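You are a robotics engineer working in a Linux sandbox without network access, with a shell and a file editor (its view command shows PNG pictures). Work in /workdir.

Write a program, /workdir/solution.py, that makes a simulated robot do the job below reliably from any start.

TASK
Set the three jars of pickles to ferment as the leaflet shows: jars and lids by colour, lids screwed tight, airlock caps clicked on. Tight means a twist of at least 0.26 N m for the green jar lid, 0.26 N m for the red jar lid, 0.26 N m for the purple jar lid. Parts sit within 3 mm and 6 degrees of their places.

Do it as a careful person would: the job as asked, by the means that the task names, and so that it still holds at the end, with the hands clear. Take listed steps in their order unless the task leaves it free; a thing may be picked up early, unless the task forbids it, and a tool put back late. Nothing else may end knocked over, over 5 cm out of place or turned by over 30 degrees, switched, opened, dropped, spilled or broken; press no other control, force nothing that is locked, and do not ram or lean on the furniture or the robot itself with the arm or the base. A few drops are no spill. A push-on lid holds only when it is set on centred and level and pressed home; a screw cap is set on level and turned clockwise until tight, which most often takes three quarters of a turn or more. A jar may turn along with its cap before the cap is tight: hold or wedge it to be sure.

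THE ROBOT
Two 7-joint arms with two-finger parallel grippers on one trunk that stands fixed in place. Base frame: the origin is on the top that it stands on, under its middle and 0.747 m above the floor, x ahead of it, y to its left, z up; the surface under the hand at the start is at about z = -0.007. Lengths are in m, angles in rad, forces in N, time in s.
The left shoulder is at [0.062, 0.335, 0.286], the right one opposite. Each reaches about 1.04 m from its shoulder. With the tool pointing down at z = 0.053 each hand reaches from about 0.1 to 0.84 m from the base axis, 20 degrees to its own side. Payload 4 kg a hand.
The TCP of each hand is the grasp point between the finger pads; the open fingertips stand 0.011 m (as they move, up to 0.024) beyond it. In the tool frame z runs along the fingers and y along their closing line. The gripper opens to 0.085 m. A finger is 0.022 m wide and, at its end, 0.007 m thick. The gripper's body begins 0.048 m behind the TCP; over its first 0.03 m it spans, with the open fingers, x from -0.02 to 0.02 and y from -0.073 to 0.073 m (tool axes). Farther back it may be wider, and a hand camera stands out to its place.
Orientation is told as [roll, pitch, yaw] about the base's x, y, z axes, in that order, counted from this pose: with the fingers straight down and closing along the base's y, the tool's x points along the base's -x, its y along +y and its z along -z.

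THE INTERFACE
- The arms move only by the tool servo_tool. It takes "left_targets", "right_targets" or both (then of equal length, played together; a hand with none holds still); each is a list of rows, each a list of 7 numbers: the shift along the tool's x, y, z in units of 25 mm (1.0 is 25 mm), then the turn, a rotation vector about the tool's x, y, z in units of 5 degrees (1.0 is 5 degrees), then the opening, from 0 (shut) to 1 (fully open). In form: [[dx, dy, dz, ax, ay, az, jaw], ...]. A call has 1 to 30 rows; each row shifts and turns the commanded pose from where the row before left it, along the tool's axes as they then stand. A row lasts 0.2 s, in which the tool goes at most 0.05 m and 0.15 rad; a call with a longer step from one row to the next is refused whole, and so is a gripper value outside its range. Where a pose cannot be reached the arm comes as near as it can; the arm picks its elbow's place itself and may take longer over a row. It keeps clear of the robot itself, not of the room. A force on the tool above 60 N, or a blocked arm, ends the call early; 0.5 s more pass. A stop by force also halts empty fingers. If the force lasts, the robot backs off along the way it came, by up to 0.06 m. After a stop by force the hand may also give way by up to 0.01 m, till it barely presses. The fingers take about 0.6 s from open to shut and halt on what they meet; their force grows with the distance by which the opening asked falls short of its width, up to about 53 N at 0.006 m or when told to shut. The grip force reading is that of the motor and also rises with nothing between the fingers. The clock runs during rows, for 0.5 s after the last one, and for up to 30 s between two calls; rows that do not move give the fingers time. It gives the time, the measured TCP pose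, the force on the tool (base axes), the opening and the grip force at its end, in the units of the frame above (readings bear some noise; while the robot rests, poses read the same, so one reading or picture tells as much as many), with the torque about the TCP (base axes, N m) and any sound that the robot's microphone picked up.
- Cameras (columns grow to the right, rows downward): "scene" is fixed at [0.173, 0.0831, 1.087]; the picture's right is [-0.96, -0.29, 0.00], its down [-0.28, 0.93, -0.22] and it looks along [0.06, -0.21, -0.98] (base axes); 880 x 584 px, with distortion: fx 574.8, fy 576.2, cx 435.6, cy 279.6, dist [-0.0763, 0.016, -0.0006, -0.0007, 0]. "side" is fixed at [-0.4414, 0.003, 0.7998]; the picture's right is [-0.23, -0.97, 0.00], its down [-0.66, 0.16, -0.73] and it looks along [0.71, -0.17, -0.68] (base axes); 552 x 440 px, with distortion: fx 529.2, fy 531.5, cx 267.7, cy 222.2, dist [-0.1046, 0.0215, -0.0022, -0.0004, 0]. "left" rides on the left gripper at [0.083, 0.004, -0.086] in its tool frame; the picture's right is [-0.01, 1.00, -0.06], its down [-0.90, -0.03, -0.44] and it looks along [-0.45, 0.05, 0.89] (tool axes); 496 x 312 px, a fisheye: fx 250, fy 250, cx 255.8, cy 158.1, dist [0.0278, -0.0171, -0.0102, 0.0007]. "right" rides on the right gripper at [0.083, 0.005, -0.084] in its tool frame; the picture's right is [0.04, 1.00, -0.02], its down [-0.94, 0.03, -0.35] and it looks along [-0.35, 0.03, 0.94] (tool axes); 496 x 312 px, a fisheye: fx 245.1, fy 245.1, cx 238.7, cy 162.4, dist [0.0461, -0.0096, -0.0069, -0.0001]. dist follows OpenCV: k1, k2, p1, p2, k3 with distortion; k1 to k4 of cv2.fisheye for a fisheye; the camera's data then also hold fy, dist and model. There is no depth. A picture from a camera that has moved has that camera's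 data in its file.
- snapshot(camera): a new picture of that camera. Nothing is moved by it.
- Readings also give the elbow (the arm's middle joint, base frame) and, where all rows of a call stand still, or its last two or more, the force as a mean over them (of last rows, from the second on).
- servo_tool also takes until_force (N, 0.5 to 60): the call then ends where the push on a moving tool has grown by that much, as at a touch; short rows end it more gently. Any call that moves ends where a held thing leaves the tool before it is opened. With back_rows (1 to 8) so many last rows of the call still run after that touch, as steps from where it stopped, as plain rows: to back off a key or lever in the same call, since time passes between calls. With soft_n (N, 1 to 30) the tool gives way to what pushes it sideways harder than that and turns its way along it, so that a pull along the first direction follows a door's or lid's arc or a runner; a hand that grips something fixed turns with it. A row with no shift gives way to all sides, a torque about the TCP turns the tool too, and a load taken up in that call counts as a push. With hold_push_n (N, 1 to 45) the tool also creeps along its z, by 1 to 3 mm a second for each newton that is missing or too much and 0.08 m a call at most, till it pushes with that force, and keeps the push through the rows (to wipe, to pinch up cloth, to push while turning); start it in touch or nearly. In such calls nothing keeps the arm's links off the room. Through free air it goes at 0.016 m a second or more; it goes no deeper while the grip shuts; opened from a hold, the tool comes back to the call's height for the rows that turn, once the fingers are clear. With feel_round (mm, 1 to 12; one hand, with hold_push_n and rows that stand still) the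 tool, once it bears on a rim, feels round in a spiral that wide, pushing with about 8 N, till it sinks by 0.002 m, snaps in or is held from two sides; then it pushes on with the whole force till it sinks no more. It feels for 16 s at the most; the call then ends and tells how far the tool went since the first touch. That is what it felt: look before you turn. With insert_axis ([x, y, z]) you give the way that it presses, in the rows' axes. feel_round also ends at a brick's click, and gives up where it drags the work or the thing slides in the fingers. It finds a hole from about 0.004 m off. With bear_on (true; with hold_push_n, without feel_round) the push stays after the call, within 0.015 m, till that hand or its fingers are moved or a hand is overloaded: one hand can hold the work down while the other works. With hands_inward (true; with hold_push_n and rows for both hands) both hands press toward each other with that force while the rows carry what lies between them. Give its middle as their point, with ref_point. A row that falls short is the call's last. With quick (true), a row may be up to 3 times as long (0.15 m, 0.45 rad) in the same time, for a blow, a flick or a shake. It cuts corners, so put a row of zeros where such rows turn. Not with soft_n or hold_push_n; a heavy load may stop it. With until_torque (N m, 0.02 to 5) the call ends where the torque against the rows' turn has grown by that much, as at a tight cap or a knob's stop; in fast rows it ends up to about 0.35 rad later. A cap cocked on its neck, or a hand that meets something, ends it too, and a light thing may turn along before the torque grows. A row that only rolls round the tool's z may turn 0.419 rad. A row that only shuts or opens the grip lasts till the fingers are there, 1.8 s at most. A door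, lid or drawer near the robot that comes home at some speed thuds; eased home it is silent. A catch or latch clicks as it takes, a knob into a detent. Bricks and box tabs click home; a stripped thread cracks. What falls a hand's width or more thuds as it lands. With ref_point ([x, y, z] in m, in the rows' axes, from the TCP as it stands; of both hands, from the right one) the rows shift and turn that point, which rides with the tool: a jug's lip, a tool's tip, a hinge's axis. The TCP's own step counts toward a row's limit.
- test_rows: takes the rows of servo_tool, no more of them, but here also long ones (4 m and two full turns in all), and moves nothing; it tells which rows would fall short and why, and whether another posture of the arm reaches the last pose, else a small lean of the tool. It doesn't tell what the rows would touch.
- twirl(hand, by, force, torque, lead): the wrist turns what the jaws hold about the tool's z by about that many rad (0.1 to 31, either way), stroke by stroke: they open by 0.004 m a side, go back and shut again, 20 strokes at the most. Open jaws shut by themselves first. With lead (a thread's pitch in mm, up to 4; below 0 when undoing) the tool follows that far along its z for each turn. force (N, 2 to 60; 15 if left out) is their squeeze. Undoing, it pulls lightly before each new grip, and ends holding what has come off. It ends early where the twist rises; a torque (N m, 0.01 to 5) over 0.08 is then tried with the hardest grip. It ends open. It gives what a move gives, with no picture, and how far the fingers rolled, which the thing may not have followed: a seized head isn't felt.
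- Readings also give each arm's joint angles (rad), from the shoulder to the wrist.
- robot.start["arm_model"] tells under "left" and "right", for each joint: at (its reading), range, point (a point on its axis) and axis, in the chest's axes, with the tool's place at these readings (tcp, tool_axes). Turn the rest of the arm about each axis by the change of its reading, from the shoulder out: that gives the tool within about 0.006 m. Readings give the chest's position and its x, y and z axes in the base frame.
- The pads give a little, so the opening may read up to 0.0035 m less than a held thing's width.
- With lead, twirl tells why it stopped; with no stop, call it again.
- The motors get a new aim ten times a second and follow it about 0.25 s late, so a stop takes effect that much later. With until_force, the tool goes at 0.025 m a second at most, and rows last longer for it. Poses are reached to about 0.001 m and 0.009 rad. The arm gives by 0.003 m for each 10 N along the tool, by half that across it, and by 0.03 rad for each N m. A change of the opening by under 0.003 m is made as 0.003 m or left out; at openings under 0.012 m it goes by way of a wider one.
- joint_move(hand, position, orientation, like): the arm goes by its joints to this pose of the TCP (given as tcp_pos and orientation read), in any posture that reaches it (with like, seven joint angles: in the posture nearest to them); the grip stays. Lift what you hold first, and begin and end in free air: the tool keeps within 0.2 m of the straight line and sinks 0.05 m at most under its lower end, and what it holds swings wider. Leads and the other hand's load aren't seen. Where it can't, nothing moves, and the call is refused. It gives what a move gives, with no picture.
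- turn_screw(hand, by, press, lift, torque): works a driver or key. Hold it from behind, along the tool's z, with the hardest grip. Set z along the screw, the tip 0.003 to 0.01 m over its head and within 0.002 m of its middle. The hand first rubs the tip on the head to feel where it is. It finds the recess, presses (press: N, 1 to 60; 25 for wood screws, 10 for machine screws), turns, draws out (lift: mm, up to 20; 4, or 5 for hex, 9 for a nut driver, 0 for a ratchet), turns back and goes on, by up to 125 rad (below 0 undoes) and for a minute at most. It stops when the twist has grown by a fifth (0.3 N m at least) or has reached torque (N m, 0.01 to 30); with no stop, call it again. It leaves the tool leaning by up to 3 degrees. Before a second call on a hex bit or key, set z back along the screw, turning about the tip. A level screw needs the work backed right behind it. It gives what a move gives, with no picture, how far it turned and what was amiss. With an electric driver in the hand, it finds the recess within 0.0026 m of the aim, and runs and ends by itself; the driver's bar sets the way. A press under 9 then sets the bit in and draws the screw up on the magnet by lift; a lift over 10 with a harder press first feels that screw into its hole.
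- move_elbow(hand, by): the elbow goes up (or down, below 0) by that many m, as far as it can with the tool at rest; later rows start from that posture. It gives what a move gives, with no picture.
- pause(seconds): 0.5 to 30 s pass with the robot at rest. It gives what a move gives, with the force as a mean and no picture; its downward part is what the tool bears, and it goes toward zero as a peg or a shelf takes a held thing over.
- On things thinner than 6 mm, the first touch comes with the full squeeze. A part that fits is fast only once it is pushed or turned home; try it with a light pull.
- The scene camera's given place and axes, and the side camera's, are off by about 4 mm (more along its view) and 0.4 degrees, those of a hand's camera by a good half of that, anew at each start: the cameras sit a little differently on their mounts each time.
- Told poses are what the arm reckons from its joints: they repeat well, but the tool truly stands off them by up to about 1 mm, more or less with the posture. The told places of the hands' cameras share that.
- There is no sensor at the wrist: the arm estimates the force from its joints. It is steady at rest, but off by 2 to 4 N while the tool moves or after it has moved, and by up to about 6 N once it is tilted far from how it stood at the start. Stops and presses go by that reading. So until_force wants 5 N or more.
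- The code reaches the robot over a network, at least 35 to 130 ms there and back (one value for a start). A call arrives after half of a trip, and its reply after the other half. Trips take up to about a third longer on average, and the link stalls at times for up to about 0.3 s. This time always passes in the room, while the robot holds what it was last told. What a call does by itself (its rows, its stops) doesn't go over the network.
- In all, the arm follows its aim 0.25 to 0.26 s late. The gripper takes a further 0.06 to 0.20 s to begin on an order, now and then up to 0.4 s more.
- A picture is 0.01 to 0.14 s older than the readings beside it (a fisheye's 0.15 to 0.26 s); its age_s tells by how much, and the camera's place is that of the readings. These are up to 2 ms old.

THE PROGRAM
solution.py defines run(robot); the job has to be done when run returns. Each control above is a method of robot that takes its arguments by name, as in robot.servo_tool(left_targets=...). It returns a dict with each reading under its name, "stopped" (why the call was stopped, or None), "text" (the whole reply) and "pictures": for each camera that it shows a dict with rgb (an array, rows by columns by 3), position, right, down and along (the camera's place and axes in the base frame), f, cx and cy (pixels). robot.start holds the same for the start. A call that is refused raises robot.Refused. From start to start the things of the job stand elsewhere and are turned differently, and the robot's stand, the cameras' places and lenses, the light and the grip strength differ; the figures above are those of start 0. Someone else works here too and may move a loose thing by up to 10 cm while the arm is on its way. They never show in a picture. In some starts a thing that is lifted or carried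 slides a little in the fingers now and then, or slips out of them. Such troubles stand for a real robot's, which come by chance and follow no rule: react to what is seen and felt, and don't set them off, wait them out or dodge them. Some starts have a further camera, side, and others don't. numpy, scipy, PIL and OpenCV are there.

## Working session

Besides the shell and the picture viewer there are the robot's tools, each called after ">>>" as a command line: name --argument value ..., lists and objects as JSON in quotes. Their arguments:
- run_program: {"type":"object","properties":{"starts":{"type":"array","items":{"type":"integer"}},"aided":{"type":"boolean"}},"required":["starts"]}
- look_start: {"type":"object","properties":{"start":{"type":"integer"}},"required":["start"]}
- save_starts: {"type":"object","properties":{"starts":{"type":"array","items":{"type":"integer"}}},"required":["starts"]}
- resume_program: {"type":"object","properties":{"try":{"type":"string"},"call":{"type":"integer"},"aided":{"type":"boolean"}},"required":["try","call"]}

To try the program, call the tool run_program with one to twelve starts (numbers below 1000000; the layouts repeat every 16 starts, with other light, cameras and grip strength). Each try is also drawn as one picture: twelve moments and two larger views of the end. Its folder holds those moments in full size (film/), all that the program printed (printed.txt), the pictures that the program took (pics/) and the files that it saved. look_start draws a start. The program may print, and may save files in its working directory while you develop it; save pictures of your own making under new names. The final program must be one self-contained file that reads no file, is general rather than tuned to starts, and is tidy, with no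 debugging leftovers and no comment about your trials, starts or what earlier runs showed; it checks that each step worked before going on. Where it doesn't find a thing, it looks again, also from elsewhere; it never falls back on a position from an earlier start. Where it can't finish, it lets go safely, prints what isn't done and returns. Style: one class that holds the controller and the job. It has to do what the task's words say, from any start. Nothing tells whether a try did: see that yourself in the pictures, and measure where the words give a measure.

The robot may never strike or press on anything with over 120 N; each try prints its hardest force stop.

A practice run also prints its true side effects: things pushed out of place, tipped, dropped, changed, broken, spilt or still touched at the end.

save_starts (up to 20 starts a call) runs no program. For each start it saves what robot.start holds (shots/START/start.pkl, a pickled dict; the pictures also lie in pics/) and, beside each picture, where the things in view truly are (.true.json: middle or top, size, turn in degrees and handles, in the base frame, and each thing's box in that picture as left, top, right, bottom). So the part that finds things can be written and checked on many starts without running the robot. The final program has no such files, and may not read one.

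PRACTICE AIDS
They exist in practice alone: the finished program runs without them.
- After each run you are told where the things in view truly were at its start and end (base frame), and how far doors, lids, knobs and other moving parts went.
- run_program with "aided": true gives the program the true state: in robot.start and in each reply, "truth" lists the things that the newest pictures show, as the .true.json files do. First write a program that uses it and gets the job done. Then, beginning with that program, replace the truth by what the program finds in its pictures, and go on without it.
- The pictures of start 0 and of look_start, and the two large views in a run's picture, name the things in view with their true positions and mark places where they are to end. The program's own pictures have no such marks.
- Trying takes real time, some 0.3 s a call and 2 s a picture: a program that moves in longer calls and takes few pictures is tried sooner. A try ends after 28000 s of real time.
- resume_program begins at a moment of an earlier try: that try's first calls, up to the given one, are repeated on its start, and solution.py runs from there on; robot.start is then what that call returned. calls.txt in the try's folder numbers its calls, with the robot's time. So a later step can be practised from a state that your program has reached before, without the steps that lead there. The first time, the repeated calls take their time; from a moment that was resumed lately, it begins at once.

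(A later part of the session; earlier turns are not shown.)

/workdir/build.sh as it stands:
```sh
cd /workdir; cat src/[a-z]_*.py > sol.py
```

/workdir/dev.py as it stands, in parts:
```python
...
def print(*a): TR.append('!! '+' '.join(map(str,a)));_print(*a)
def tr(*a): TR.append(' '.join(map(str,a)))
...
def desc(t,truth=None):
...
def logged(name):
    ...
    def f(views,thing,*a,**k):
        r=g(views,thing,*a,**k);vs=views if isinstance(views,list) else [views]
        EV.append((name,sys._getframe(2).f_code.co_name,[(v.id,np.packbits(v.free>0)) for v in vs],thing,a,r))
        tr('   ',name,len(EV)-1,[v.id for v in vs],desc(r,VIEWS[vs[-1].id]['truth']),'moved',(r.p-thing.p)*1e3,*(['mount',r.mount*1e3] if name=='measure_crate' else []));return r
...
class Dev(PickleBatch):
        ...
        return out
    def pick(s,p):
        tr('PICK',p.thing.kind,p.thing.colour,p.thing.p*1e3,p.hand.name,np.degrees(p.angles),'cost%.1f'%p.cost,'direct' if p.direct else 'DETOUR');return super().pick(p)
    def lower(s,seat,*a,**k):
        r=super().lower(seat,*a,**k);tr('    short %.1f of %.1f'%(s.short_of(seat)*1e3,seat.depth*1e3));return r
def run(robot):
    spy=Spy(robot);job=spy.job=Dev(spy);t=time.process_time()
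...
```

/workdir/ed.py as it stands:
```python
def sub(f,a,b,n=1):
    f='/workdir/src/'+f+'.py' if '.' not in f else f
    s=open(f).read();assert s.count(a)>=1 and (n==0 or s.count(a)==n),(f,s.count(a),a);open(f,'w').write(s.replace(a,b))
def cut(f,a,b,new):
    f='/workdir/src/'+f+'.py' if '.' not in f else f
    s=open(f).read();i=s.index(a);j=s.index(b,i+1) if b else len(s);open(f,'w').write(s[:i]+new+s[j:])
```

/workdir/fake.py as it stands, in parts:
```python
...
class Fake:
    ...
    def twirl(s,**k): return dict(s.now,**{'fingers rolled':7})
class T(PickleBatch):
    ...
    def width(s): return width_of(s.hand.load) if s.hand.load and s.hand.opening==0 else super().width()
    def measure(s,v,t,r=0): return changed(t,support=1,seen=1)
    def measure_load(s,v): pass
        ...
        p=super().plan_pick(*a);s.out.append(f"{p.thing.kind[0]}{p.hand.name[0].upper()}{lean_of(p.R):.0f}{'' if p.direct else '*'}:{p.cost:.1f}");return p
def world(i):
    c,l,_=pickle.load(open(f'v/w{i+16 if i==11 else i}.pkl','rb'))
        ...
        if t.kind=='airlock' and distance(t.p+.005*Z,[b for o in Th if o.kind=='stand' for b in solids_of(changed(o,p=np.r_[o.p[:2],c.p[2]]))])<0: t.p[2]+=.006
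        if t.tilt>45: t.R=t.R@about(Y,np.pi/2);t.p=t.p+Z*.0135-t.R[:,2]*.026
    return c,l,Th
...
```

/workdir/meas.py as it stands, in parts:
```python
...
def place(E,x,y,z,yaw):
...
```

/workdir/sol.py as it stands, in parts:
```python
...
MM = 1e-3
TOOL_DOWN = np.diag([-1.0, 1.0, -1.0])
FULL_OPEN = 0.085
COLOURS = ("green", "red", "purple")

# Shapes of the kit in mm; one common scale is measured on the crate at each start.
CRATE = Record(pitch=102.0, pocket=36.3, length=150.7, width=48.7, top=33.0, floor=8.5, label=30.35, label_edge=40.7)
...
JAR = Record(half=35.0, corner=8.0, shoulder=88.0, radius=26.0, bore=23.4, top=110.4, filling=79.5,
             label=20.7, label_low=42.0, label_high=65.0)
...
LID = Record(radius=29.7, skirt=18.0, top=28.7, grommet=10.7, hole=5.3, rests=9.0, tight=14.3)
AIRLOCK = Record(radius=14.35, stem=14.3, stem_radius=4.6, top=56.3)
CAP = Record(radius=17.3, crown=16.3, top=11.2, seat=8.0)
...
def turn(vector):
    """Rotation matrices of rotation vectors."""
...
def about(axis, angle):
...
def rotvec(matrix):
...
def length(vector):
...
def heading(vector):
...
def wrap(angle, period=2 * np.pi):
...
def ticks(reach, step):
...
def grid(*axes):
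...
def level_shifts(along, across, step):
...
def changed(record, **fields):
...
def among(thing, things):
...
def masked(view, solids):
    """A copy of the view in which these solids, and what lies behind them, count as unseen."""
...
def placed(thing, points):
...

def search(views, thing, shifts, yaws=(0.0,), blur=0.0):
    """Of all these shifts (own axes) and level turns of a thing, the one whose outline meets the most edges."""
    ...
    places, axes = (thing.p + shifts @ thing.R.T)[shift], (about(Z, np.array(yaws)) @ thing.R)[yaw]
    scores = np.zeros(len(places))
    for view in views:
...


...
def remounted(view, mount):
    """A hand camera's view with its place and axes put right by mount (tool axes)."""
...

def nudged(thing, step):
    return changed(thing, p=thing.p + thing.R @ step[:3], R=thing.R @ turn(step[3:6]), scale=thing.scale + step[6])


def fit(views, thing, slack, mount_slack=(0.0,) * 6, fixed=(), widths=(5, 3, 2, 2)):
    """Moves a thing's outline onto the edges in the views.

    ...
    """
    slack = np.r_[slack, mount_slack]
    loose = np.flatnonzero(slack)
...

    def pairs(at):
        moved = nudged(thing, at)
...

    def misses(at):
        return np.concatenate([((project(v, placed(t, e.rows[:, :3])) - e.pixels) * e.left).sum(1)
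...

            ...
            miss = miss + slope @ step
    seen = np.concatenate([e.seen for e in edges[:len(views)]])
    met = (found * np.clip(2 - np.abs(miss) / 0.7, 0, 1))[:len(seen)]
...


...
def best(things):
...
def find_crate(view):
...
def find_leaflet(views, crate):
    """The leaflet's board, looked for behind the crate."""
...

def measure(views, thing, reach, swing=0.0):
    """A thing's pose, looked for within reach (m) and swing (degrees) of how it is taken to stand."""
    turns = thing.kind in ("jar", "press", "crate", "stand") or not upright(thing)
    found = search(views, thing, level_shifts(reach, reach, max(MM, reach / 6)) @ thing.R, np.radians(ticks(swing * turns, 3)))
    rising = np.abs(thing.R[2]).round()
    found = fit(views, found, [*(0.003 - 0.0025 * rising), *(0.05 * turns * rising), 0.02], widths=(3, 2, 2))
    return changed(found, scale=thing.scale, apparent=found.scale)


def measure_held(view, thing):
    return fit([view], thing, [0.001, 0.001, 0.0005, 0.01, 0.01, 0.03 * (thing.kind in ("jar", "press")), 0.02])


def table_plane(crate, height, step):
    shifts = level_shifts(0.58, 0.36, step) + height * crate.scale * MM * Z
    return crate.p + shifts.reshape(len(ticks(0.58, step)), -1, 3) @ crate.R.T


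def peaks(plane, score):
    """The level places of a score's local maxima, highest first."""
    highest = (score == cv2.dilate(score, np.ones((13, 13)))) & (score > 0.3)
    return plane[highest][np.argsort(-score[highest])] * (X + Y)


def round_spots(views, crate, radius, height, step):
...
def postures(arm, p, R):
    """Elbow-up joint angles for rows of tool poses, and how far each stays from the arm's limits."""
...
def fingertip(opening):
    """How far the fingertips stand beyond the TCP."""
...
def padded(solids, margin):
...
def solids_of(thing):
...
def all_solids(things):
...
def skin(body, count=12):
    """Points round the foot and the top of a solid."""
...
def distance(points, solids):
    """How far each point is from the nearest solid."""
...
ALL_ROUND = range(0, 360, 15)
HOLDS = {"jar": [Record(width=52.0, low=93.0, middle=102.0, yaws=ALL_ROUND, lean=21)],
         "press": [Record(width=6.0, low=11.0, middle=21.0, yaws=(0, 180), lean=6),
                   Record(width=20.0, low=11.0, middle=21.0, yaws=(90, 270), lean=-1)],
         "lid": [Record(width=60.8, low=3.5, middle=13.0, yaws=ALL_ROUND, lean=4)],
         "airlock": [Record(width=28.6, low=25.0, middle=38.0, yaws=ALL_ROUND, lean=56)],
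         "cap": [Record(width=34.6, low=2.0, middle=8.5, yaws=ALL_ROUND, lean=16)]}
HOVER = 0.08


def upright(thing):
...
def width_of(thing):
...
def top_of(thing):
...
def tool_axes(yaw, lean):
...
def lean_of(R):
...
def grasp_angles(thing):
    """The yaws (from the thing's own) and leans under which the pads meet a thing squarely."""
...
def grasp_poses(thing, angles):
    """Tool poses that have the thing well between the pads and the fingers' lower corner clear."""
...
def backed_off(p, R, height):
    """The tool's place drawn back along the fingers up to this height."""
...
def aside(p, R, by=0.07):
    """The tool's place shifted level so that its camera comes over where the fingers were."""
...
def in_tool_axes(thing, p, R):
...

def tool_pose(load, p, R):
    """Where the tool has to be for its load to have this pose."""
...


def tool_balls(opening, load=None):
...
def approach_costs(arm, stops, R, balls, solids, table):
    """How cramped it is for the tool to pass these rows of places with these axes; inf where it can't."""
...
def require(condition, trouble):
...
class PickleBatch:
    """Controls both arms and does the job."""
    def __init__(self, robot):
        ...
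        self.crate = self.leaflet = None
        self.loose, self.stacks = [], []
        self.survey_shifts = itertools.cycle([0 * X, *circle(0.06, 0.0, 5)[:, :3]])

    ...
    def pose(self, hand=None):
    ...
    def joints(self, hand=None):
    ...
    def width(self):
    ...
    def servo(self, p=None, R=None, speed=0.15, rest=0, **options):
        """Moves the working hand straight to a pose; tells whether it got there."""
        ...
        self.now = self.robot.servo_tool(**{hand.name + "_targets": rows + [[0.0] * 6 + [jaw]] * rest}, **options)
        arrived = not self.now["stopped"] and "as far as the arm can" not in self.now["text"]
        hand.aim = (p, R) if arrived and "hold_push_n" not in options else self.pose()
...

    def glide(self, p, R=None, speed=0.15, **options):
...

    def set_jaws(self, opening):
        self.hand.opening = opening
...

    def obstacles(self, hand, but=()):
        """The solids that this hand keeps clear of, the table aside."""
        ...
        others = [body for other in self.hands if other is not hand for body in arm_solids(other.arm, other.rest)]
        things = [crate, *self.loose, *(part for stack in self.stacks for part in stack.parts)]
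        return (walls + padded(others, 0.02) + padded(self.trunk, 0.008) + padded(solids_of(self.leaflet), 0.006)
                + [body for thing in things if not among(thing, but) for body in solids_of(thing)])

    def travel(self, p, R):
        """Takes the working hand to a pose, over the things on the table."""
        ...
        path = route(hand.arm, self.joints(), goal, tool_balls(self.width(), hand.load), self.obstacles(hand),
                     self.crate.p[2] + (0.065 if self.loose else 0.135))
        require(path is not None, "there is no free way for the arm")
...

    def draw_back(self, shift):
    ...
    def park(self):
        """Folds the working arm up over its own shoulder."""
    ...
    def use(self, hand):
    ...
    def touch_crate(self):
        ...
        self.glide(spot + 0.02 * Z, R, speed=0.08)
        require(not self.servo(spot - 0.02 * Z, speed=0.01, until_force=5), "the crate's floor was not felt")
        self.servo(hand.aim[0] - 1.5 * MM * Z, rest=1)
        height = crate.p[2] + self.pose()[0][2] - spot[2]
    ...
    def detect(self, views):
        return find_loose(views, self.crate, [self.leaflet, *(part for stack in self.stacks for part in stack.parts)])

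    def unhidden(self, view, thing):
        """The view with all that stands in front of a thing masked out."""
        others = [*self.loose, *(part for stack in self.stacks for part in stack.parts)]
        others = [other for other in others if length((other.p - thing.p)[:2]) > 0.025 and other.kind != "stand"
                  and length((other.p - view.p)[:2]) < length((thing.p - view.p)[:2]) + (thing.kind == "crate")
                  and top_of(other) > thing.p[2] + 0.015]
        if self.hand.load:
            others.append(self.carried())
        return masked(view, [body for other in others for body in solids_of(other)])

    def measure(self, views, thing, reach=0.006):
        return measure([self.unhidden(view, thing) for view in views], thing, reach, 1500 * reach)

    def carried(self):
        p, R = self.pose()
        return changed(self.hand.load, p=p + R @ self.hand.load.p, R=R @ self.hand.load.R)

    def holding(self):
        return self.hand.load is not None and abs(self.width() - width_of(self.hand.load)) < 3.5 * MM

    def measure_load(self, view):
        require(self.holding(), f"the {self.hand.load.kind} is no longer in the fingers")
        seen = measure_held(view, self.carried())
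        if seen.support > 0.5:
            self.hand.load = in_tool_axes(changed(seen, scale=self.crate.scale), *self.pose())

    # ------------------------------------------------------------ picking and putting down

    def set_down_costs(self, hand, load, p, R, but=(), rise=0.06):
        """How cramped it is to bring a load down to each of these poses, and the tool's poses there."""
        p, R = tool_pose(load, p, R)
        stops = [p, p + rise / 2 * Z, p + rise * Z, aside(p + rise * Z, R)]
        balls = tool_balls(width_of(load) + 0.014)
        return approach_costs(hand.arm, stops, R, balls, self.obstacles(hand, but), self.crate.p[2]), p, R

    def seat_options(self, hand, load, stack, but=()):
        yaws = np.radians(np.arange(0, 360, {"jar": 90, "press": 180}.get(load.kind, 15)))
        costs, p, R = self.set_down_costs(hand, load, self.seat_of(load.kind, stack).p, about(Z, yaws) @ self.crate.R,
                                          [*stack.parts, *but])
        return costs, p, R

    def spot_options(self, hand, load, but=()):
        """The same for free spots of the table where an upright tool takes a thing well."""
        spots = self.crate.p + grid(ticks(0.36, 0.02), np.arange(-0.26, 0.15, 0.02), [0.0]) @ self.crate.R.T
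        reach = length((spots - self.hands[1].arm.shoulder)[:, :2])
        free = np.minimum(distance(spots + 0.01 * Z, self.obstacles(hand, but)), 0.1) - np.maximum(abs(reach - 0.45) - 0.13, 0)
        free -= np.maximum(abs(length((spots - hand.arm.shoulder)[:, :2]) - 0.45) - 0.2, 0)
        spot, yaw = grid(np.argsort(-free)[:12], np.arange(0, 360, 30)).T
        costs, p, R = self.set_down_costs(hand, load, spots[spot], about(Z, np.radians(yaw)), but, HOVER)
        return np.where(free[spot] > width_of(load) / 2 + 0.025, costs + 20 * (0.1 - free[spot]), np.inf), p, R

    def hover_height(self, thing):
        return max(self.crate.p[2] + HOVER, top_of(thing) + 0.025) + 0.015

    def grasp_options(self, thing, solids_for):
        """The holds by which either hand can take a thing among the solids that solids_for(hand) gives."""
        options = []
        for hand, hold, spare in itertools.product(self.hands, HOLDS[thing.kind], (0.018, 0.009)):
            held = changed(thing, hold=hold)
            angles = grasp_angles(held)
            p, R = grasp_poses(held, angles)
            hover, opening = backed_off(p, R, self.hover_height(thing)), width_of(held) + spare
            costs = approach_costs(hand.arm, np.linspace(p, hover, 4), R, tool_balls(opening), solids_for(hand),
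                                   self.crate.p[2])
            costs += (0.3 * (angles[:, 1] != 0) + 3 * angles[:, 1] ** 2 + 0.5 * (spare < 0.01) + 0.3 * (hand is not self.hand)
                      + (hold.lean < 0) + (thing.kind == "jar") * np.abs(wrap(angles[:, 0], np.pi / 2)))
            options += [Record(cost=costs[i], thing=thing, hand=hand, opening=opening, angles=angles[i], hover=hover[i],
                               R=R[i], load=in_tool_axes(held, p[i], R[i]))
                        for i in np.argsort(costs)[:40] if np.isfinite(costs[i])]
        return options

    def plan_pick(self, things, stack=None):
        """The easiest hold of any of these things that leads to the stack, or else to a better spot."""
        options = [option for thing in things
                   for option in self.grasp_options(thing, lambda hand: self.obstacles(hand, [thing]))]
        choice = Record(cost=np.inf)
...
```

```bash
cd /workdir && cp -r src src_bak1 && python3 - <<'E'
from ed import *
# ---- fit / search in given axes
cut('c_outline','def search(views','    scores = np.zeros','''def search(views, thing, shifts, angles=(0.0,), blur=0.0, axis=Z):
    """Of all these shifts (own axes) and turns about axis, the one under which a thing's outline meets most edges."""
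    shift, angle = grid(np.arange(len(shifts)), np.arange(len(angles))).T
    places, axes = (thing.p + shifts @ thing.R.T)[shift], (about(axis, np.array(angles)) @ thing.R)[angle]
''')
cut('c_outline','def nudged(','    slack = np.r_','''def fit(views, thing, slack, mount_slack=(0.0,) * 6, widths=(5, 3, 2, 2), axes=np.eye(3)):
    """Moves a thing's outline onto the edges in the views.

    slack bounds the thing's shift and turn in these axes and its scale, mount_slack the error of
    the camera's mount. The result tells in support how much of the outline met an edge, and in
    seen how much of it was in sight.
    """
''')
cut('c_outline','    def pairs(at)','    def misses','''    def moved(at):
        return changed(thing, p=thing.p + axes @ at[:3], R=turn(axes @ at[3:6]) @ thing.R, scale=thing.scale + at[6])

    def pairs(at):
        return itertools.product([remounted(view, at[7:]) for view in views], [moved(at)])

''')
cut('c_outline','    seen = np.concatenate([e.seen',None,'''    seen = np.concatenate([e.seen for e in edges])
    met = found * np.clip(2 - np.abs(miss) / 0.7, 0, 1)
    return changed(moved(state), mount=state[7:], support=met.sum() / max(seen.sum(), 1), seen=seen.mean())
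''')
cut('d_find','def measure(views','def table_plane','''def measure(views, thing, reach, swing=0.0):
    """A thing's pose, looked for within reach (m) and swing (degrees) of how it is taken to stand."""
    turns = thing.kind in ("jar", "press", "crate", "stand") or not upright(thing)
    found = search(views, thing, level_shifts(reach, reach, MM) @ thing.R, np.radians(ticks(swing * turns, 3)))
    found = fit(views, found, [0.003, 0.003, 0.0003, 0, 0, 0.05 * turns, 0.02], widths=(3, 2, 2))
    return changed(found, scale=thing.scale)


def measure_held(view, thing, settled):
    """A held thing's pose. Once its outline is settled, it can only slide and swing between the pads."""
    axes = view.tool_R
    if not settled:
        return fit([view], thing, [0.001, 0.001, 0.0003, 0.005, 0.005, 0.02, 0.02], axes=axes)
    slack = [0.002, 0.0003, 0.002, 0.005, 0.03, 0.005, 0]
    near = fit([view], thing, slack, widths=(3, 2, 2), axes=axes)
    if near.support > 0.85 * thing.support:
        return near
    shifts = grid(ticks(0.015, 0.0015), [0.0], ticks(0.015, 0.0015)) @ axes.T @ thing.R
    far = search([view], thing, shifts, np.radians(ticks(18, 3)), 0.001, axes[:, 1])
    far = fit([view], far, slack, widths=(3, 2, 2), axes=axes)
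    return far if far.support > near.support + 0.1 else near


''')
sub('f_plan','def tool_pose(load','''def in_base_axes(thing, p, R):
    return changed(thing, p=p + R @ thing.p, R=R @ thing.R)


def tool_pose(load''')
sub('f_plan','yaws=ALL_ROUND, lean=4)','yaws=ALL_ROUND, lean=16)')

# ---- job
sub('g_job','''        self.loose, self.stacks = [], []
''','''        self.loose, self.stacks, self.tried = [], [], []
        self.snaps = 0
''')
sub('g_job','''        arrived = not self.now''','''        self.snaps += "snap" in self.now["text"]
        arrived = not self.now''')
sub('g_job','''    def obstacles(self''','''    def lower(self, p, force=8):
        """Lowers the tool until it bears with this force, and tells how far it ends above p.

        A stop short of p counts only when the next try gets no deeper.
        """
        for _ in range(6):
            before = self.pose()[0][2]
            self.servo(p - (0.004 + GIVE * force) * Z, speed=0.012, until_force=force)
            height = self.pose()[0][2]
            if height < p[2] + MM or height > before - 0.7 * MM:
                break
        return height - p[2]

    def parts(self):
        return [part for stack in self.stacks for part in stack.parts]

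    def obstacles(self''')
sub('g_job','''        things = [crate, *self.loose, *(part for stack in self.stacks for part in stack.parts)]
        return (walls + padded(others, 0.02) + padded(self.trunk, 0.008) + padded(solids_of(self.leaflet), 0.006)
                + [body for thing in things if not among(thing, but) for body in solids_of(thing)])''','''        return (walls + padded(others, 0.02) + padded(self.trunk, 0.008) + padded(solids_of(self.leaflet), 0.006)
                + all_solids(thing for thing in [crate, *self.loose, *self.parts()] if not among(thing, but)))''')
sub('g_job','(0.065 if self.loose else 0.135)','(0.065 if hand.load else 0.135)')
sub('a_head','FULL_OPEN = 0.085\n','FULL_OPEN = 0.085\nGIVE = 0.0005  # m by which the arm yields for each newton\n')
sub('g_job','''        require(not self.servo(spot - 0.02 * Z, speed=0.01, until_force=5), "the crate's floor was not felt")
''','''        require(self.lower(spot - 0.02 * Z, 6) > 0, "the crate's floor was not felt")
''')
sub('g_job','[self.leaflet, *(part for stack in self.stacks for part in stack.parts)]','[self.leaflet, *self.parts()]')
cut('g_job','    def unhidden(self','    # ------------------------------------------------------------ picking','''    def unhidden(self, view, thing):
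        """The view with all that stands in front of a thing masked out."""
        depth = length((thing.p - view.p)[:2]) if thing.kind != "crate" else np.inf
        others = [other for other in self.loose + self.parts() if top_of(other) > thing.p[2] + 0.015
                  and length((other.p - view.p)[:2]) < depth - 0.01]
        return masked(view, all_solids(others + ([self.carried()] if self.hand.load else [])))

    def measure(self, views, thing, reach, swing=3):
        return measure([self.unhidden(view, thing) for view in views], thing, reach, swing)

    def carried(self):
        return in_base_axes(self.hand.load, *self.pose())

    def holding(self):
        return self.hand.load is not None and abs(self.width() - width_of(self.hand.load)) < 3.5 * MM

    def check_load(self):
        """Makes sure that the load is still held and follows it where it has slid; gives the view."""
        hand, view = self.hand, self.look()
        require(self.holding(), "it is no longer in the fingers")
        before = in_base_axes(hand.outline or hand.load, *self.pose())
        seen = measure_held(view, before, settled=hand.outline is not None)
        swing = seen.R @ before.R.T
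        slid = length(solids_of(seen)[0].p - solids_of(before)[0].p) > 1.5 * MM or length(rotvec(swing)) > 0.035
        if hand.outline is None:
            hand.outline = in_tool_axes(seen, *self.pose())
        elif slid and seen.support > 0.7 * before.support:
            load = self.carried()
            load = changed(load, p=seen.p + swing @ (load.p - before.p), R=swing @ load.R)
            hand.load, hand.outline = (in_tool_axes(thing, *self.pose()) for thing in (load, seen))
        return view

''')
cut('g_job','    def seat_options(self',None,'''    def seat_options(self, hand, load, stack, but=()):
        yaws = np.radians(np.arange(0, 360, {"jar": 90, "press": 180}.get(load.kind, 15)))
        return self.set_down_costs(hand, load, self.seat_of(load.kind, stack).p, about(Z, yaws) @ self.crate.R,
                                   [*stack.parts, *but])

    def spot_options(self, hand, load, but=()):
        """The same for the freest spots of the table, with the load standing or lying as it did before."""
        spots = self.crate.p + grid(ticks(0.36, 0.03), np.arange(-0.27, 0.15, 0.03), [0.0]) @ self.crate.R.T
        free = np.minimum(distance(spots + 0.01 * Z, self.obstacles(hand, but)), 0.1)
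        ease = free - 0.3 * np.maximum(abs(length((spots - hand.arm.shoulder)[:, :2]) - 0.5) - 0.1, 0)
        spot, yaw = grid(np.argsort(-ease)[:24], np.arange(0, 360, 30)).T
        rise = 0.0 if load.stance[2, 2] > 0.9 else width_of(load) / 2
        costs, p, R = self.set_down_costs(hand, load, spots[spot] + rise * Z, about(Z, np.radians(yaw)) @ load.stance,
                                          but, HOVER)
        return np.where(free[spot] > 0.055, costs + 20 * (0.1 - ease[spot]), np.inf), p, R

    def hover_height(self, thing):
        return max(self.crate.p[2] + HOVER, top_of(thing) + 0.025) + 0.015

    def grasp_options(self, thing, but=(), more=()):
        """The holds by which either hand can take a thing, with some things gone and more solids there."""
        options = []
        for hand, hold, spare in itertools.product(self.hands, HOLDS[thing.kind], (0.018, 0.009)):
            held = changed(thing, hold=hold, stance=thing.R)
            angles = grasp_angles(held)
            p, R = grasp_poses(held, angles)
            hover, opening = backed_off(p, R, self.hover_height(thing)), width_of(held) + spare
            costs = approach_costs(hand.arm, np.linspace(p, hover, 4), R, tool_balls(opening),
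                                   [*self.obstacles(hand, [thing, *but]), *more], self.crate.p[2])
            costs += 0.3 * (angles[:, 1] != 0) + 3 * angles[:, 1] ** 2 + 0.5 * (spare < 0.01) + (hold.lean < 0)
            costs += 0.3 * (hand is not self.hand) + (thing.kind == "jar") * np.abs(wrap(angles[:, 0], np.pi / 2))
            for past in self.tried:
                costs += (length(past.thing.p - thing.p) < 0.01) * (length((R - past.R).reshape(-1, 9)) < 0.8)
            options += [Record(cost=costs[i], thing=thing, hand=hand, opening=opening, angles=angles[i],
                               hover=hover[i], R=R[i], load=in_tool_axes(held, p[i], R[i]))
                        for i in np.argsort(costs)[:40] if np.isfinite(costs[i])]
        return options

    def plan_pick(self, things, stack=None):
        """The easiest hold of any of these things that leads to the stack, or else to a free spot."""
        choice = Record(cost=np.inf)
        for option in sorted((one for thing in things for one in self.grasp_options(thing)), key=lambda one: one.cost):
            hand, load, but = option.hand, option.load, [option.thing]
            onward = detour = np.inf
            if stack and lean_of(load.R) <= load.hold.lean and option.cost + 0.2 < choice.cost:
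                onward = (lean_of(load.R) / 30) ** 2 + self.seat_options(hand, load, stack, but)[0].min()
            if onward > DETOUR and option.cost + DETOUR + 0.5 < choice.cost:
                detour = DETOUR + self.spot_options(hand, load, but)[0].min()
            if option.cost + min(onward, detour) < choice.cost:
                choice = changed(option, cost=option.cost + min(onward, detour), direct=onward < detour)
        return choice

    def pick(self, plan):
        require(np.isfinite(plan.cost), "no hand can take it")
        self.tried.append(plan)
        self.use(plan.hand)
        hand, thing = self.hand, plan.thing
        self.set_jaws(plan.opening)
        shifts = np.array([-0.04, -0.02, 0.04, 0] if thing.kind == "jar" else [0.06, 0.03, -0.03, 0])
        lookouts = aside(plan.hover, plan.R, shifts[:, None])
        costs = approach_costs(hand.arm, np.linspace(lookouts, plan.hover, 3), np.tile(plan.R, (4, 1, 1)),
                               tool_balls(plan.opening), self.obstacles(hand), self.crate.p[2])
        self.travel(lookouts[(costs + np.arange(4)).argmin()], plan.R)
        views = [self.look()]
        self.glide(plan.hover, plan.R)
        views.append(self.look())
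        seen = self.measure(views, thing, 0.007, 12)
        require(seen.support > 0.5, "it is not where it was")
        seen.hold, seen.stance = plan.load.hold, seen.R
        p, R = grasp_poses(seen, plan.angles)
        hover = backed_off(p, R, plan.hover[2])
        self.glide(backed_off(p, R, hover[2] - 0.01), R)
        self.creep(p, R)
        self.set_jaws(0)
        hand.load, hand.outline = in_tool_axes(seen, self.pose()[0], R), None
        hand.load.p[1] = 0
        require(self.holding(), "the fingers did not close on it")
        self.loose = [other for other in self.loose if other is not thing]
        self.check_load()
        lift = (0.02 if thing.kind == "airlock" else 0.006) * Z
        self.glide(p + lift, speed=0.05)
        self.glide(hover + lift, speed=0.1)
        self.check_load()

    def let_go(self):
        """Opens the fingers just clear of the load and draws them off it."""
        hand = self.hand
        thing = self.carried()
        self.set_jaws(max(self.width(), width_of(thing)) + (0.008 if thing.kind == "press" else 0.014))
        hand.load = None
        self.glide(backed_off(*hand.aim, self.hover_height(thing)), speed=0.08)

    def put_down(self, stack=None):
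        """Sets the load on a free spot of the table, if a stack is given on one from which it gets there well."""
        hand = self.hand
        costs, places, axes = self.spot_options(hand, hand.load)
        require(np.isfinite(costs.min()), "there is no free spot for it")
        rated = []
        for i in np.argsort(costs)[:np.isfinite(costs).sum()]:
            thing = in_base_axes(hand.load, places[i], axes[i])
            onward = self.plan_pick([thing], stack).cost if stack else 0.0
            rated.append(changed(thing, score=-costs[i] - 2 * onward))
            if onward < 1 or len(rated) > (12 if upright(thing) else 80):
                break
        thing = best(rated)
        self.travel(*tool_pose(hand.load, thing.p + HOVER * Z, thing.R))
        self.check_load()
        p, R = tool_pose(hand.load, thing.p, thing.R)
        self.creep(p + 0.012 * Z, R)
        self.lower(p)
        self.let_go()
        self.loose.append(thing)

    # ------------------------------------------------------------ assembling

    def seat_of(self, kind, stack):
        """A stack's next part as it comes to rest there, with how deep it is in by then and in which part."""
        crate, size = self.crate, self.crate.scale * MM
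        seat = Record(kind=kind, colour=stack.colour if kind in ("jar", "lid") else None, R=crate.R, scale=crate.scale)
        if kind == "jar":
            return changed(seat, p=placed(crate, (stack.place, 0, CRATE.floor)), depth=(CRATE.top - CRATE.floor) * size)
        base, top, depth = {"press": (0, JAR.top, JAR.top - JAR.filling), "lid": (0, JAR.top, LID.rests),
                            "airlock": (2, LID.top, AIRLOCK.stem), "cap": (3, AIRLOCK.top, CAP.seat)}[kind]
        return changed(seat, p=placed(stack.parts[base], (top - depth) * Z), depth=depth * size, base=stack.parts[base])

    def sight_seat(self, stack):
        """Brings the load beside its seat and measures both; gives the axes that the load is to have."""
        hand = self.hand
        costs, p, R = self.seat_options(hand, hand.load, stack)
        require(np.isfinite(costs.min()), "the hand can't bring it to its place like this")
        costs += 0.05 * length(postures(hand.arm, p, R)[0] - self.joints())
        p, R = p[costs.argmin()], R[costs.argmin()]
        axes = R @ hand.load.R
        lookout = aside(p + 0.06 * Z, R)
        load = np.vstack([skin(body) for body in solids_of(hand.load)]) @ R.T
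        for _ in range(10):
            if distance(lookout + load, self.obstacles(hand)).min() < 0.016:
                lookout = lookout + 0.015 * Z
        self.travel(lookout, R)
        view = self.check_load()
        base = self.crate if hand.load.kind == "jar" else self.seat_of(hand.load.kind, stack).base
        seen = self.measure([view], base, 0.002, 0)
        if seen.support > 0.55 and seen.seen > 0.2:
            base.p = np.r_[seen.p[:2], base.p[2]]
            base.R = seen.R
        return axes

    def insert(self, stack):
        """Lowers the load into its seat until it rests there, and lets go."""
        hand, kind = self.hand, self.hand.load.kind
        for _ in range(3):
            axes = self.sight_seat(stack)
            seat = self.seat_of(kind, stack)
            p, R = tool_pose(hand.load, seat.p + (seat.depth + 0.012) * Z, axes)
            self.glide(np.r_[p[:2], hand.aim[0][2]], R)
            self.glide(p, R, speed=0.08)
            self.check_load()
            p, R = tool_pose(hand.load, seat.p, axes)
            self.glide(p + (seat.depth + 0.005) * Z, R, speed=0.03)
            short = self.lower(p)
            if short > seat.depth - (1.5 if kind == "cap" else 3.5) * MM and self.holding():
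                self.servo(rest=2, hold_push_n=10, feel_round=3 if kind == "cap" else 5,
                           insert_axis=(-Z @ hand.aim[1]).tolist())
                p = np.r_[hand.aim[0][:2], p[2]]
                short = self.lower(p)
            if 2 * MM < short < seat.depth - 1.5 * MM:
                short = self.lower(p, 18)
            if short < 3.5 * MM or not self.holding():
                return self.let_go()
            self.glide(hand.aim[0] + 0.06 * Z, speed=0.05)
        raise RuntimeError("it does not go in")

    def inspect(self, seat):
        """Looks at a part's place from above; gives the part if it sits there."""
        hand = self.hand
        R = tool_axes(np.radians(ALL_ROUND), np.zeros(len(ALL_ROUND)))
        over = np.tile(np.r_[seat.p[:2], max(self.hover_height(seat), self.crate.p[2] + 0.165)], (len(R), 1))
        balls, solids = tool_balls(FULL_OPEN), self.obstacles(hand)
        costs = approach_costs(hand.arm, [over, aside(over, R, 0.05)], R, balls, solids, -1)
        choice = (costs + 0.3 * length(postures(hand.arm, over, R)[0] - self.joints())).argmin()
        self.travel(aside(over, R, 0.05)[choice], R[choice])
        part = self.measure([self.look()], seat, 0.004, 6)
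        self.glide(np.r_[seat.p[:2], over[0, 2]])
        if part.support < 0.5 or length((part.p - seat.p)[:2]) > 3 * MM:
            return None
        return changed(part, p=np.r_[part.p[:2], seat.p[2]])

    def screw_tight(self, lid):
        hand = self.hand
        lid.hold, lid.stance = HOLDS["lid"][0], lid.R
        p = grasp_poses(lid, np.zeros(2))[0]
        self.set_jaws(width_of(lid) + 0.014)
        self.creep(p, hand.aim[1])
        hand.load, hand.outline = in_tool_axes(lid, *self.pose()), None
        rolled = 0.0
        for _ in range(3):
            self.now = self.robot.twirl(hand=hand.name, by=13, force=25, torque=TWIST, lead=3)
            hand.aim, hand.opening = self.pose(), self.width()
            rolled += abs(self.now["fingers rolled"])
            tight = "torque asked" in self.now["text"]
            if tight:
                break
        if tight and rolled < np.pi:
            self.now = self.robot.twirl(hand=hand.name, by=-rolled - 1, force=50, lead=-3)
            hand.aim = self.pose()
            self.set_jaws(0)
            raise RuntimeError("it sits cocked on the neck")
        self.let_go()
        require(tight, "it did not get tight")
        lid.p = lid.p - (LID.tight - LID.rests) * lid.scale * MM * Z

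    def press_home(self, part, force):
        """Presses on a part's top with the fingertips; tells how far it then stands above its place."""
        self.set_jaws(0.013)
        over = self.hand.aim[0]
        proud = self.lower(np.r_[part.p[:2], top_of(part) + fingertip(0.013)], force)
        self.glide(over, speed=0.08)
        return proud

    def fasten(self, part):
        if part.kind == "lid":
            self.screw_tight(part)
        if part.kind == "airlock":
            require(any(self.press_home(part, force) < 2.5 * MM for force in (20, 40)), "it does not go home")
        if part.kind == "cap":
            for force in (32, 46):
                if not self.snaps:
                    self.press_home(part, force)
            require(self.snaps, "it did not click")

    def fetch(self, kind, stack):
        """Brings a loose part to the stack, by way of a free spot or after clearing round it where need be."""
        for _ in range(5):
            things = [thing for thing in self.loose if thing.kind == kind and thing.colour in (None, stack.colour)]
            require(things, "it was not found")
            plan = self.plan_pick(things, stack)
            if np.isinf(plan.cost):
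                others = [other for other in self.loose if other.kind in HOLDS and not among(other, things)]
                others.sort(key=lambda other: distance(things[0].p, solids_of(other)))
                self.pick(self.plan_pick(others[:1]))
                self.put_down()
                continue
            self.pick(plan)
            if plan.direct:
                return self.insert(stack)
            self.put_down(stack)
        raise RuntimeError("it can't be taken in a way that leads to its place")

    def empty_hand(self):
        """Sets down what the working hand holds and draws the hand up from the work."""
        hand = self.hand
        if self.holding():
            self.servo(hand.aim[0] + 0.05 * Z, speed=0.05)
            self.put_down()
        elif hand.load:
            self.let_go()
        self.servo(backed_off(*hand.aim, max(hand.aim[0][2] + 0.01, self.crate.p[2] + 0.12)), speed=0.08)

    def attempt(self, what, step):
        """Runs a step and tells whether it went well; a trouble is reported."""
        try:
            step()
        except (RuntimeError, self.robot.Refused) as trouble:
            print(f"{what}: {trouble}")
            return False
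        return True

    def recover(self):
        """After a trouble, frees the hand and finds out anew where things are."""
        for _ in range(3):
            if self.attempt("freeing the hand", self.empty_hand) and self.attempt("looking round", self.survey):
                return
        raise RuntimeError("the robot can't go on")

    def install(self, kind, stack, again):
        """Brings the stack's next part, unless an earlier go has left it in place, and fastens it."""
        part = self.inspect(self.seat_of(kind, stack)) if again else None
        if not part:
            self.snaps = 0
            self.fetch(kind, stack)
            part = self.inspect(self.seat_of(kind, stack))
        require(part, "it does not sit in its place")
        self.fasten(part)
        stack.parts.append(part)

    def prepare(self):
        views = self.find_crate()
        for self.hand in self.hands:
            self.draw_back(-0.04 * self.crate.R[:, 1])
        for self.hand in self.hands[::-1]:
            self.park()
        self.leaflet = find_leaflet(views[1:] + [self.look("scene")], self.crate)
        self.survey(first=True)
        self.stacks = [Record(colour=colour, place=CRATE.pitch * (i - 1), parts=[])
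                       for i, colour in enumerate(self.crate.colours)]

    def make_room(self):
        """Moves those parts away from the crate that the jars would box in."""
        jars = [thing for thing in self.loose if thing.kind == "jar"]
        filled = all_solids(self.seat_of("jar", stack) for stack in self.stacks)
        for thing in list(self.loose):
            if thing.kind in ("jar", "stand") or distance(thing.p, filled) > 0.08:
                continue
            now, later = (min([option.cost for option in options], default=np.inf)
                          for options in (self.grasp_options(thing), self.grasp_options(thing, jars, filled)))
            if later > max(now + 0.5, 2.5):
                self.pick(self.plan_pick([thing]))
                self.put_down()

    def work(self):
        self.prepare()
        for stage, kind in enumerate(HOLDS):
            for stack in self.stacks:
                if kind == "jar" and not self.attempt("making room", self.make_room):
                    self.recover()
                for go in range(5 * (len(stack.parts) == stage)):
                    if self.attempt(f"{stack.colour} jar, {kind}", lambda: self.install(kind, stack, go > 0)):
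                        break
                    self.recover()
        self.park()


def run(robot):
    PickleBatch(robot).work()
''')
sub('g_job','''    def set_jaws(self''','''    def creep(self, p, R):
        """Moves slowly and gives up where the hand keeps touching something on the way."""
        require(any(self.servo(p, R, until_force=7) for _ in range(3)), "something is in the hand's way")

    def set_jaws(self''')
sub('f_plan','HOVER = 0.08\n','HOVER = 0.08\nDETOUR = 7  # the cost of setting a part down and taking it anew\n')
# dev
sub('dev.py','''    def lower(s,seat,*a,**k):
        r=super().lower(seat,*a,**k);tr('    short %.1f of %.1f'%(s.short_of(seat)*1e3,seat.depth*1e3));return r''','''    def lower(s,*a,**k):
        r=super().lower(*a,**k);tr('    short %.1f'%(r*1e3),sys._getframe(1).f_code.co_name,*a[1:]);return r
    def check_load(s):
        b=s.hand.load;v=super().check_load();a=s.hand.load
        tr('    LOAD' if a is b else '    SLID %s %s'%((a.p-b.p)*1e3,np.degrees(rotvec(a.R@b.R.T))),desc(s.carried(),VIEWS[v.id]['truth']));return v
    def inspect(s,seat):
        r=super().inspect(seat);tr('    INSPECT',seat.kind,r and (r.p-seat.p)*1e3);return r''')
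sub('dev.py',"sys._getframe(2).f_code.co_name,[(v.id","sys._getframe(2+(name=='measure_held')).f_code.co_name,[(v.id")
cut('fake.py','    def measure(s,v','    def plan_pick','''    def measure(s,v,t,*a): return changed(t,support=1,seen=1)
    def check_load(s): pass
    def lower(s,p,f=0): s.servo(p);return 0
    def calibrate(s):
        for k in range(4):
            v=s.viewpoint(s.hand,s.crate.p,.26,heading(s.crate.R[:,0])+k*np.pi/2)
            if np.isfinite(v.cost): s.travel(v.p,v.R)
            else: s.out.append('nocal')
        return []
    def survey(s,first=False):
        s.keep=s.T if first else s.loose
        if FULL: super().survey(first)
        else: s.loose=s.keep
    def detect(s,v): s.out.append(f'sv{len(v)}');return s.keep
''')
cut('fake.py','    def plan_pick','def world','''    def pick(s,p):
        if np.isfinite(p.cost): s.out.append(f"{p.thing.kind[0]}{p.hand.name[0].upper()}{lean_of(p.R):.0f}{'' if p.direct else '*'}:{p.cost:.1f}")
        return super().pick(p)
import sol;sol.fit=lambda v,t,*a,**k:t;FULL=1
''')
sub('fake.py',"t.R=t.R@about(Y,np.pi/2);t.p=t.p+Z*.0135-t.R[:,2]*.026","t.R=about(Z,heading(c.R[:,0])+(0 if t.p[0]>.68 else -np.pi/2))@about(Y,np.pi/2);t.p=t.p+Z*.0135-t.R[:,2]*.026")
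E
sh build.sh; export OMP_NUM_THREADS=1; (python3 fake.py 8 0 2 3 4 5 6 7 > o1 2>&1 &  python3 fake.py 10 9 11 12 13 14 15 > o2 2>&1; wait); cat o1 o2
```

```text
Traceback (most recent call last):
  File "/workdir/fake.py", line 59, in <module>
    try: j.work()
         ~~~~~~^^
  File "/workdir/sol.py", line 1481, in work
    if self.attempt(f"{stack.colour} jar, {kind}", lambda: self.install(kind, stack, go > 0)):
       ~~~~~~~~~~~~^^^^^^^^^^^^^^^^^^^^^^^^^^^^^^^^^^^^^^^^^^^^^^^^^^^^^^^^^^^^^^^^^^^^^^^^^^
  File "/workdir/sol.py", line 1426, in attempt
    step()
    ~~~~^^
  File "/workdir/sol.py", line 1481, in <lambda>
    if self.attempt(f"{stack.colour} jar, {kind}", lambda: self.install(kind, stack, go > 0)):
                                                           ~~~~~~~~~~~~^^^^^^^^^^^^^^^^^^^^^
  File "/workdir/sol.py", line 1447, in install
    self.fasten(part)
    ~~~~~~~~~~~^^^^^^
  File "/workdir/sol.py", line 1386, in fasten
    self.screw_tight(part)
    ~~~~~~~~~~~~~~~~^^^^^^
  File "/workdir/sol.py", line 1361, in screw_tight
    self.now = self.robot.twirl(hand=hand.name, by=13, force=25, torque=TWIST, lead=3)
                                                                        ^^^^^
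NameError: name 'TWIST' is not defined
purple jar, press: there is no free way for the arm
Traceback (most recent call last):
  File "/workdir/fake.py", line 59, in <module>
    try: j.work()
         ~~~~~~^^
  File "/workdir/sol.py", line 1481, in work
    if self.attempt(f"{stack.colour} jar, {kind}", lambda: self.install(kind, stack, go > 0)):
       ~~~~~~~~~~~~^^^^^^^^^^^^^^^^^^^^^^^^^^^^^^^^^^^^^^^^^^^^^^^^^^^^^^^^^^^^^^^^^^^^^^^^^^
  File "/workdir/sol.py", line 1426, in attempt
    step()
    ~~~~^^
  File "/workdir/sol.py", line 1481, in <lambda>
    if self.attempt(f"{stack.colour} jar, {kind}", lambda: self.install(kind, stack, go > 0)):
                                                           ~~~~~~~~~~~~^^^^^^^^^^^^^^^^^^^^^
  File "/workdir/sol.py", line 1447, in install
    self.fasten(part)
    ~~~~~~~~~~~^^^^^^
  File "/workdir/sol.py", line 1386, in fasten
    self.screw_tight(part)
    ~~~~~~~~~~~~~~~~^^^^^^
  File "/workdir/sol.py", line 1361, in screw_tight
    self.now = self.robot.twirl(hand=hand.name, by=13, force=25, torque=TWIST, lead=3)
                                                                        ^^^^^
NameError: name 'TWIST' is not defined
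```

```bash
cd /workdir && grep -n twirl runs/008_start0/calls.txt; cat > solution.py <<'E'
def run(robot):
    for t in (0.3,0.4,0.55,0.7,0.9,1.2,1.6,2.2):
        x=robot.twirl(hand='right',by=3,force=25,torque=t,lead=3)
        print(t,x['right_tcp_pos'],x['right_wrist_torque'],[l[:230] for l in x['text'].split('\n') if not l.startswith(('t:','left_','right_','chest'))])
    print([k for k in x if not k.startswith(('left','right'))],x['stopped'])
E
```

```text
374:374 608.7 s twirl
406:406 686.5 s twirl
439:439 768.8 s twirl
```

>>> resume_program --try "008_start0" --call 374

```text
start 0: the program ran to its end; ended at 705 s after 8 calls; force stops 0; side effects: the hand isn't clear of pk lid0; picture: runs/010_start0/film.png
truly, at the start (base frame, m): cucumber pickle jar middle [0.113, -0.121, 0.049], turned 129.0 degrees; pickle press middle [0.412, -0.052, 0.007], turned -110.0 degrees; airlock middle [0.5, -0.365, 0.028], turned -67.0 degrees; pepper pickle jar middle [0.072, 0.146, 0.049], turned 14.0 degrees; pickle press middle [0.266, -0.176, 0.007], turned -33.0 degrees; airlock middle [0.547, -0.408, 0.028], turned 99.0 degrees; cabbage pickle jar middle [0.253, 0.053, 0.049], turned -90.0 degrees; pickle press middle [0.436, -0.303, 0.007], turned -44.0 degrees; airlock middle [0.511, -0.508, 0.021], turned 173.0 degrees; green jar lid middle [0.252, -0.29, 0.008], turned 140.0 degrees; airlock cap middle [0.539, -0.219, -0.001], turned -54.0 degrees; red jar lid middle [0.333, -0.362, 0.008], turned -57.0 degrees; airlock cap middle [0.6, -0.295, -0.001], turned 142.0 degrees; purple jar lid middle [0.411, -0.451, 0.008], turned 48.0 degrees; airlock cap middle [0.665, -0.325, -0.001], turned -158.0 degrees; airlock stand middle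 [0.547, -0.408, 0.003], turned -43.0 degrees
truly, at the end (base frame, m): cucumber pickle jar middle [0.306, -0.056, 0.057], turned 128.0 degrees; pickle press middle [0.37, -0.135, 0.095], turned 128.0 degrees; airlock middle [0.5, -0.365, 0.028], turned -67.0 degrees; pepper pickle jar middle [0.37, -0.135, 0.057], turned -52.0 degrees; pickle press middle [0.306, -0.056, 0.095], turned 126.0 degrees; airlock middle [0.547, -0.408, 0.028], turned 99.0 degrees; cabbage pickle jar middle [0.433, -0.216, 0.057], turned -52.0 degrees; pickle press middle [0.434, -0.216, 0.095], turned -52.0 degrees; airlock middle [0.511, -0.508, 0.021], turned 173.0 degrees; green jar lid middle [0.306, -0.056, 0.112], turned -20.0 degrees; airlock cap middle [0.539, -0.219, -0.001], turned -54.0 degrees; red jar lid middle [0.333, -0.362, 0.008], turned -57.0 degrees; airlock cap middle [0.6, -0.295, -0.001], turned 142.0 degrees; purple jar lid middle [0.411, -0.451, 0.008], turned 48.0 degrees; airlock cap middle [0.665, -0.325, -0.001], turned -158.0 degrees; pickle batch leaflet middle [0.703, -0.158, 0.122], turned -51.0 degrees
0.3 [0.3056, -0.0538, 0.1215] [-0.05, -0.1, -0.01] ['fingers rolled: 0.035', 'strokes: 2', 'stopped: the twist at the wrist rose to the torque asked for']
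0.4 [0.3055, -0.0531, 0.1217] [0.15, -0.02, 0.0] ['fingers rolled: 0.035', 'strokes: 2', 'stopped: the twist at the wrist rose to the torque asked for']
0.55 [0.3051, -0.0525, 0.1217] [-0.01, 0.07, 0.03] ['fingers rolled: 0.017', 'strokes: 2', 'stopped: the twist at the wrist rose to the torque asked for']
0.7 [0.305, -0.0518, 0.1219] [-0.1, 0.06, 0.0] ['fingers rolled: 0.017', 'strokes: 2', 'stopped: the twist at the wrist rose to the torque asked for']
0.9 [0.3048, -0.0513, 0.1219] [0.26, -0.02, 0.0] ['fingers rolled: 0.017', 'strokes: 2', 'stopped: the twist at the wrist rose to the torque asked for']
1.2 [0.3047, -0.0506, 0.1219] [0.2, 0.07, 0.06] ['fingers rolled: 0.035', 'strokes: 2', 'stopped: the twist at the wrist rose to the torque asked for']
1.6 [0.3051, -0.0498, 0.1221] [0.07, 0.2, -0.04] ['fingers rolled: 0.105', 'strokes: 2', 'stopped: the twist at the wrist rose to the torque asked for']
2.2 [0.3064, -0.0488, 0.1231] [0.1, 0.14, 0.06] ['fingers rolled: 0.14', 'strokes: 2', 'stopped: the twist at the wrist rose to the torque asked for']
['stopped', 'text', 't', 'chest position', 'chest axes', 'fingers rolled', 'strokes', 'pictures'] the twist at the wrist rose to the torque asked for
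```

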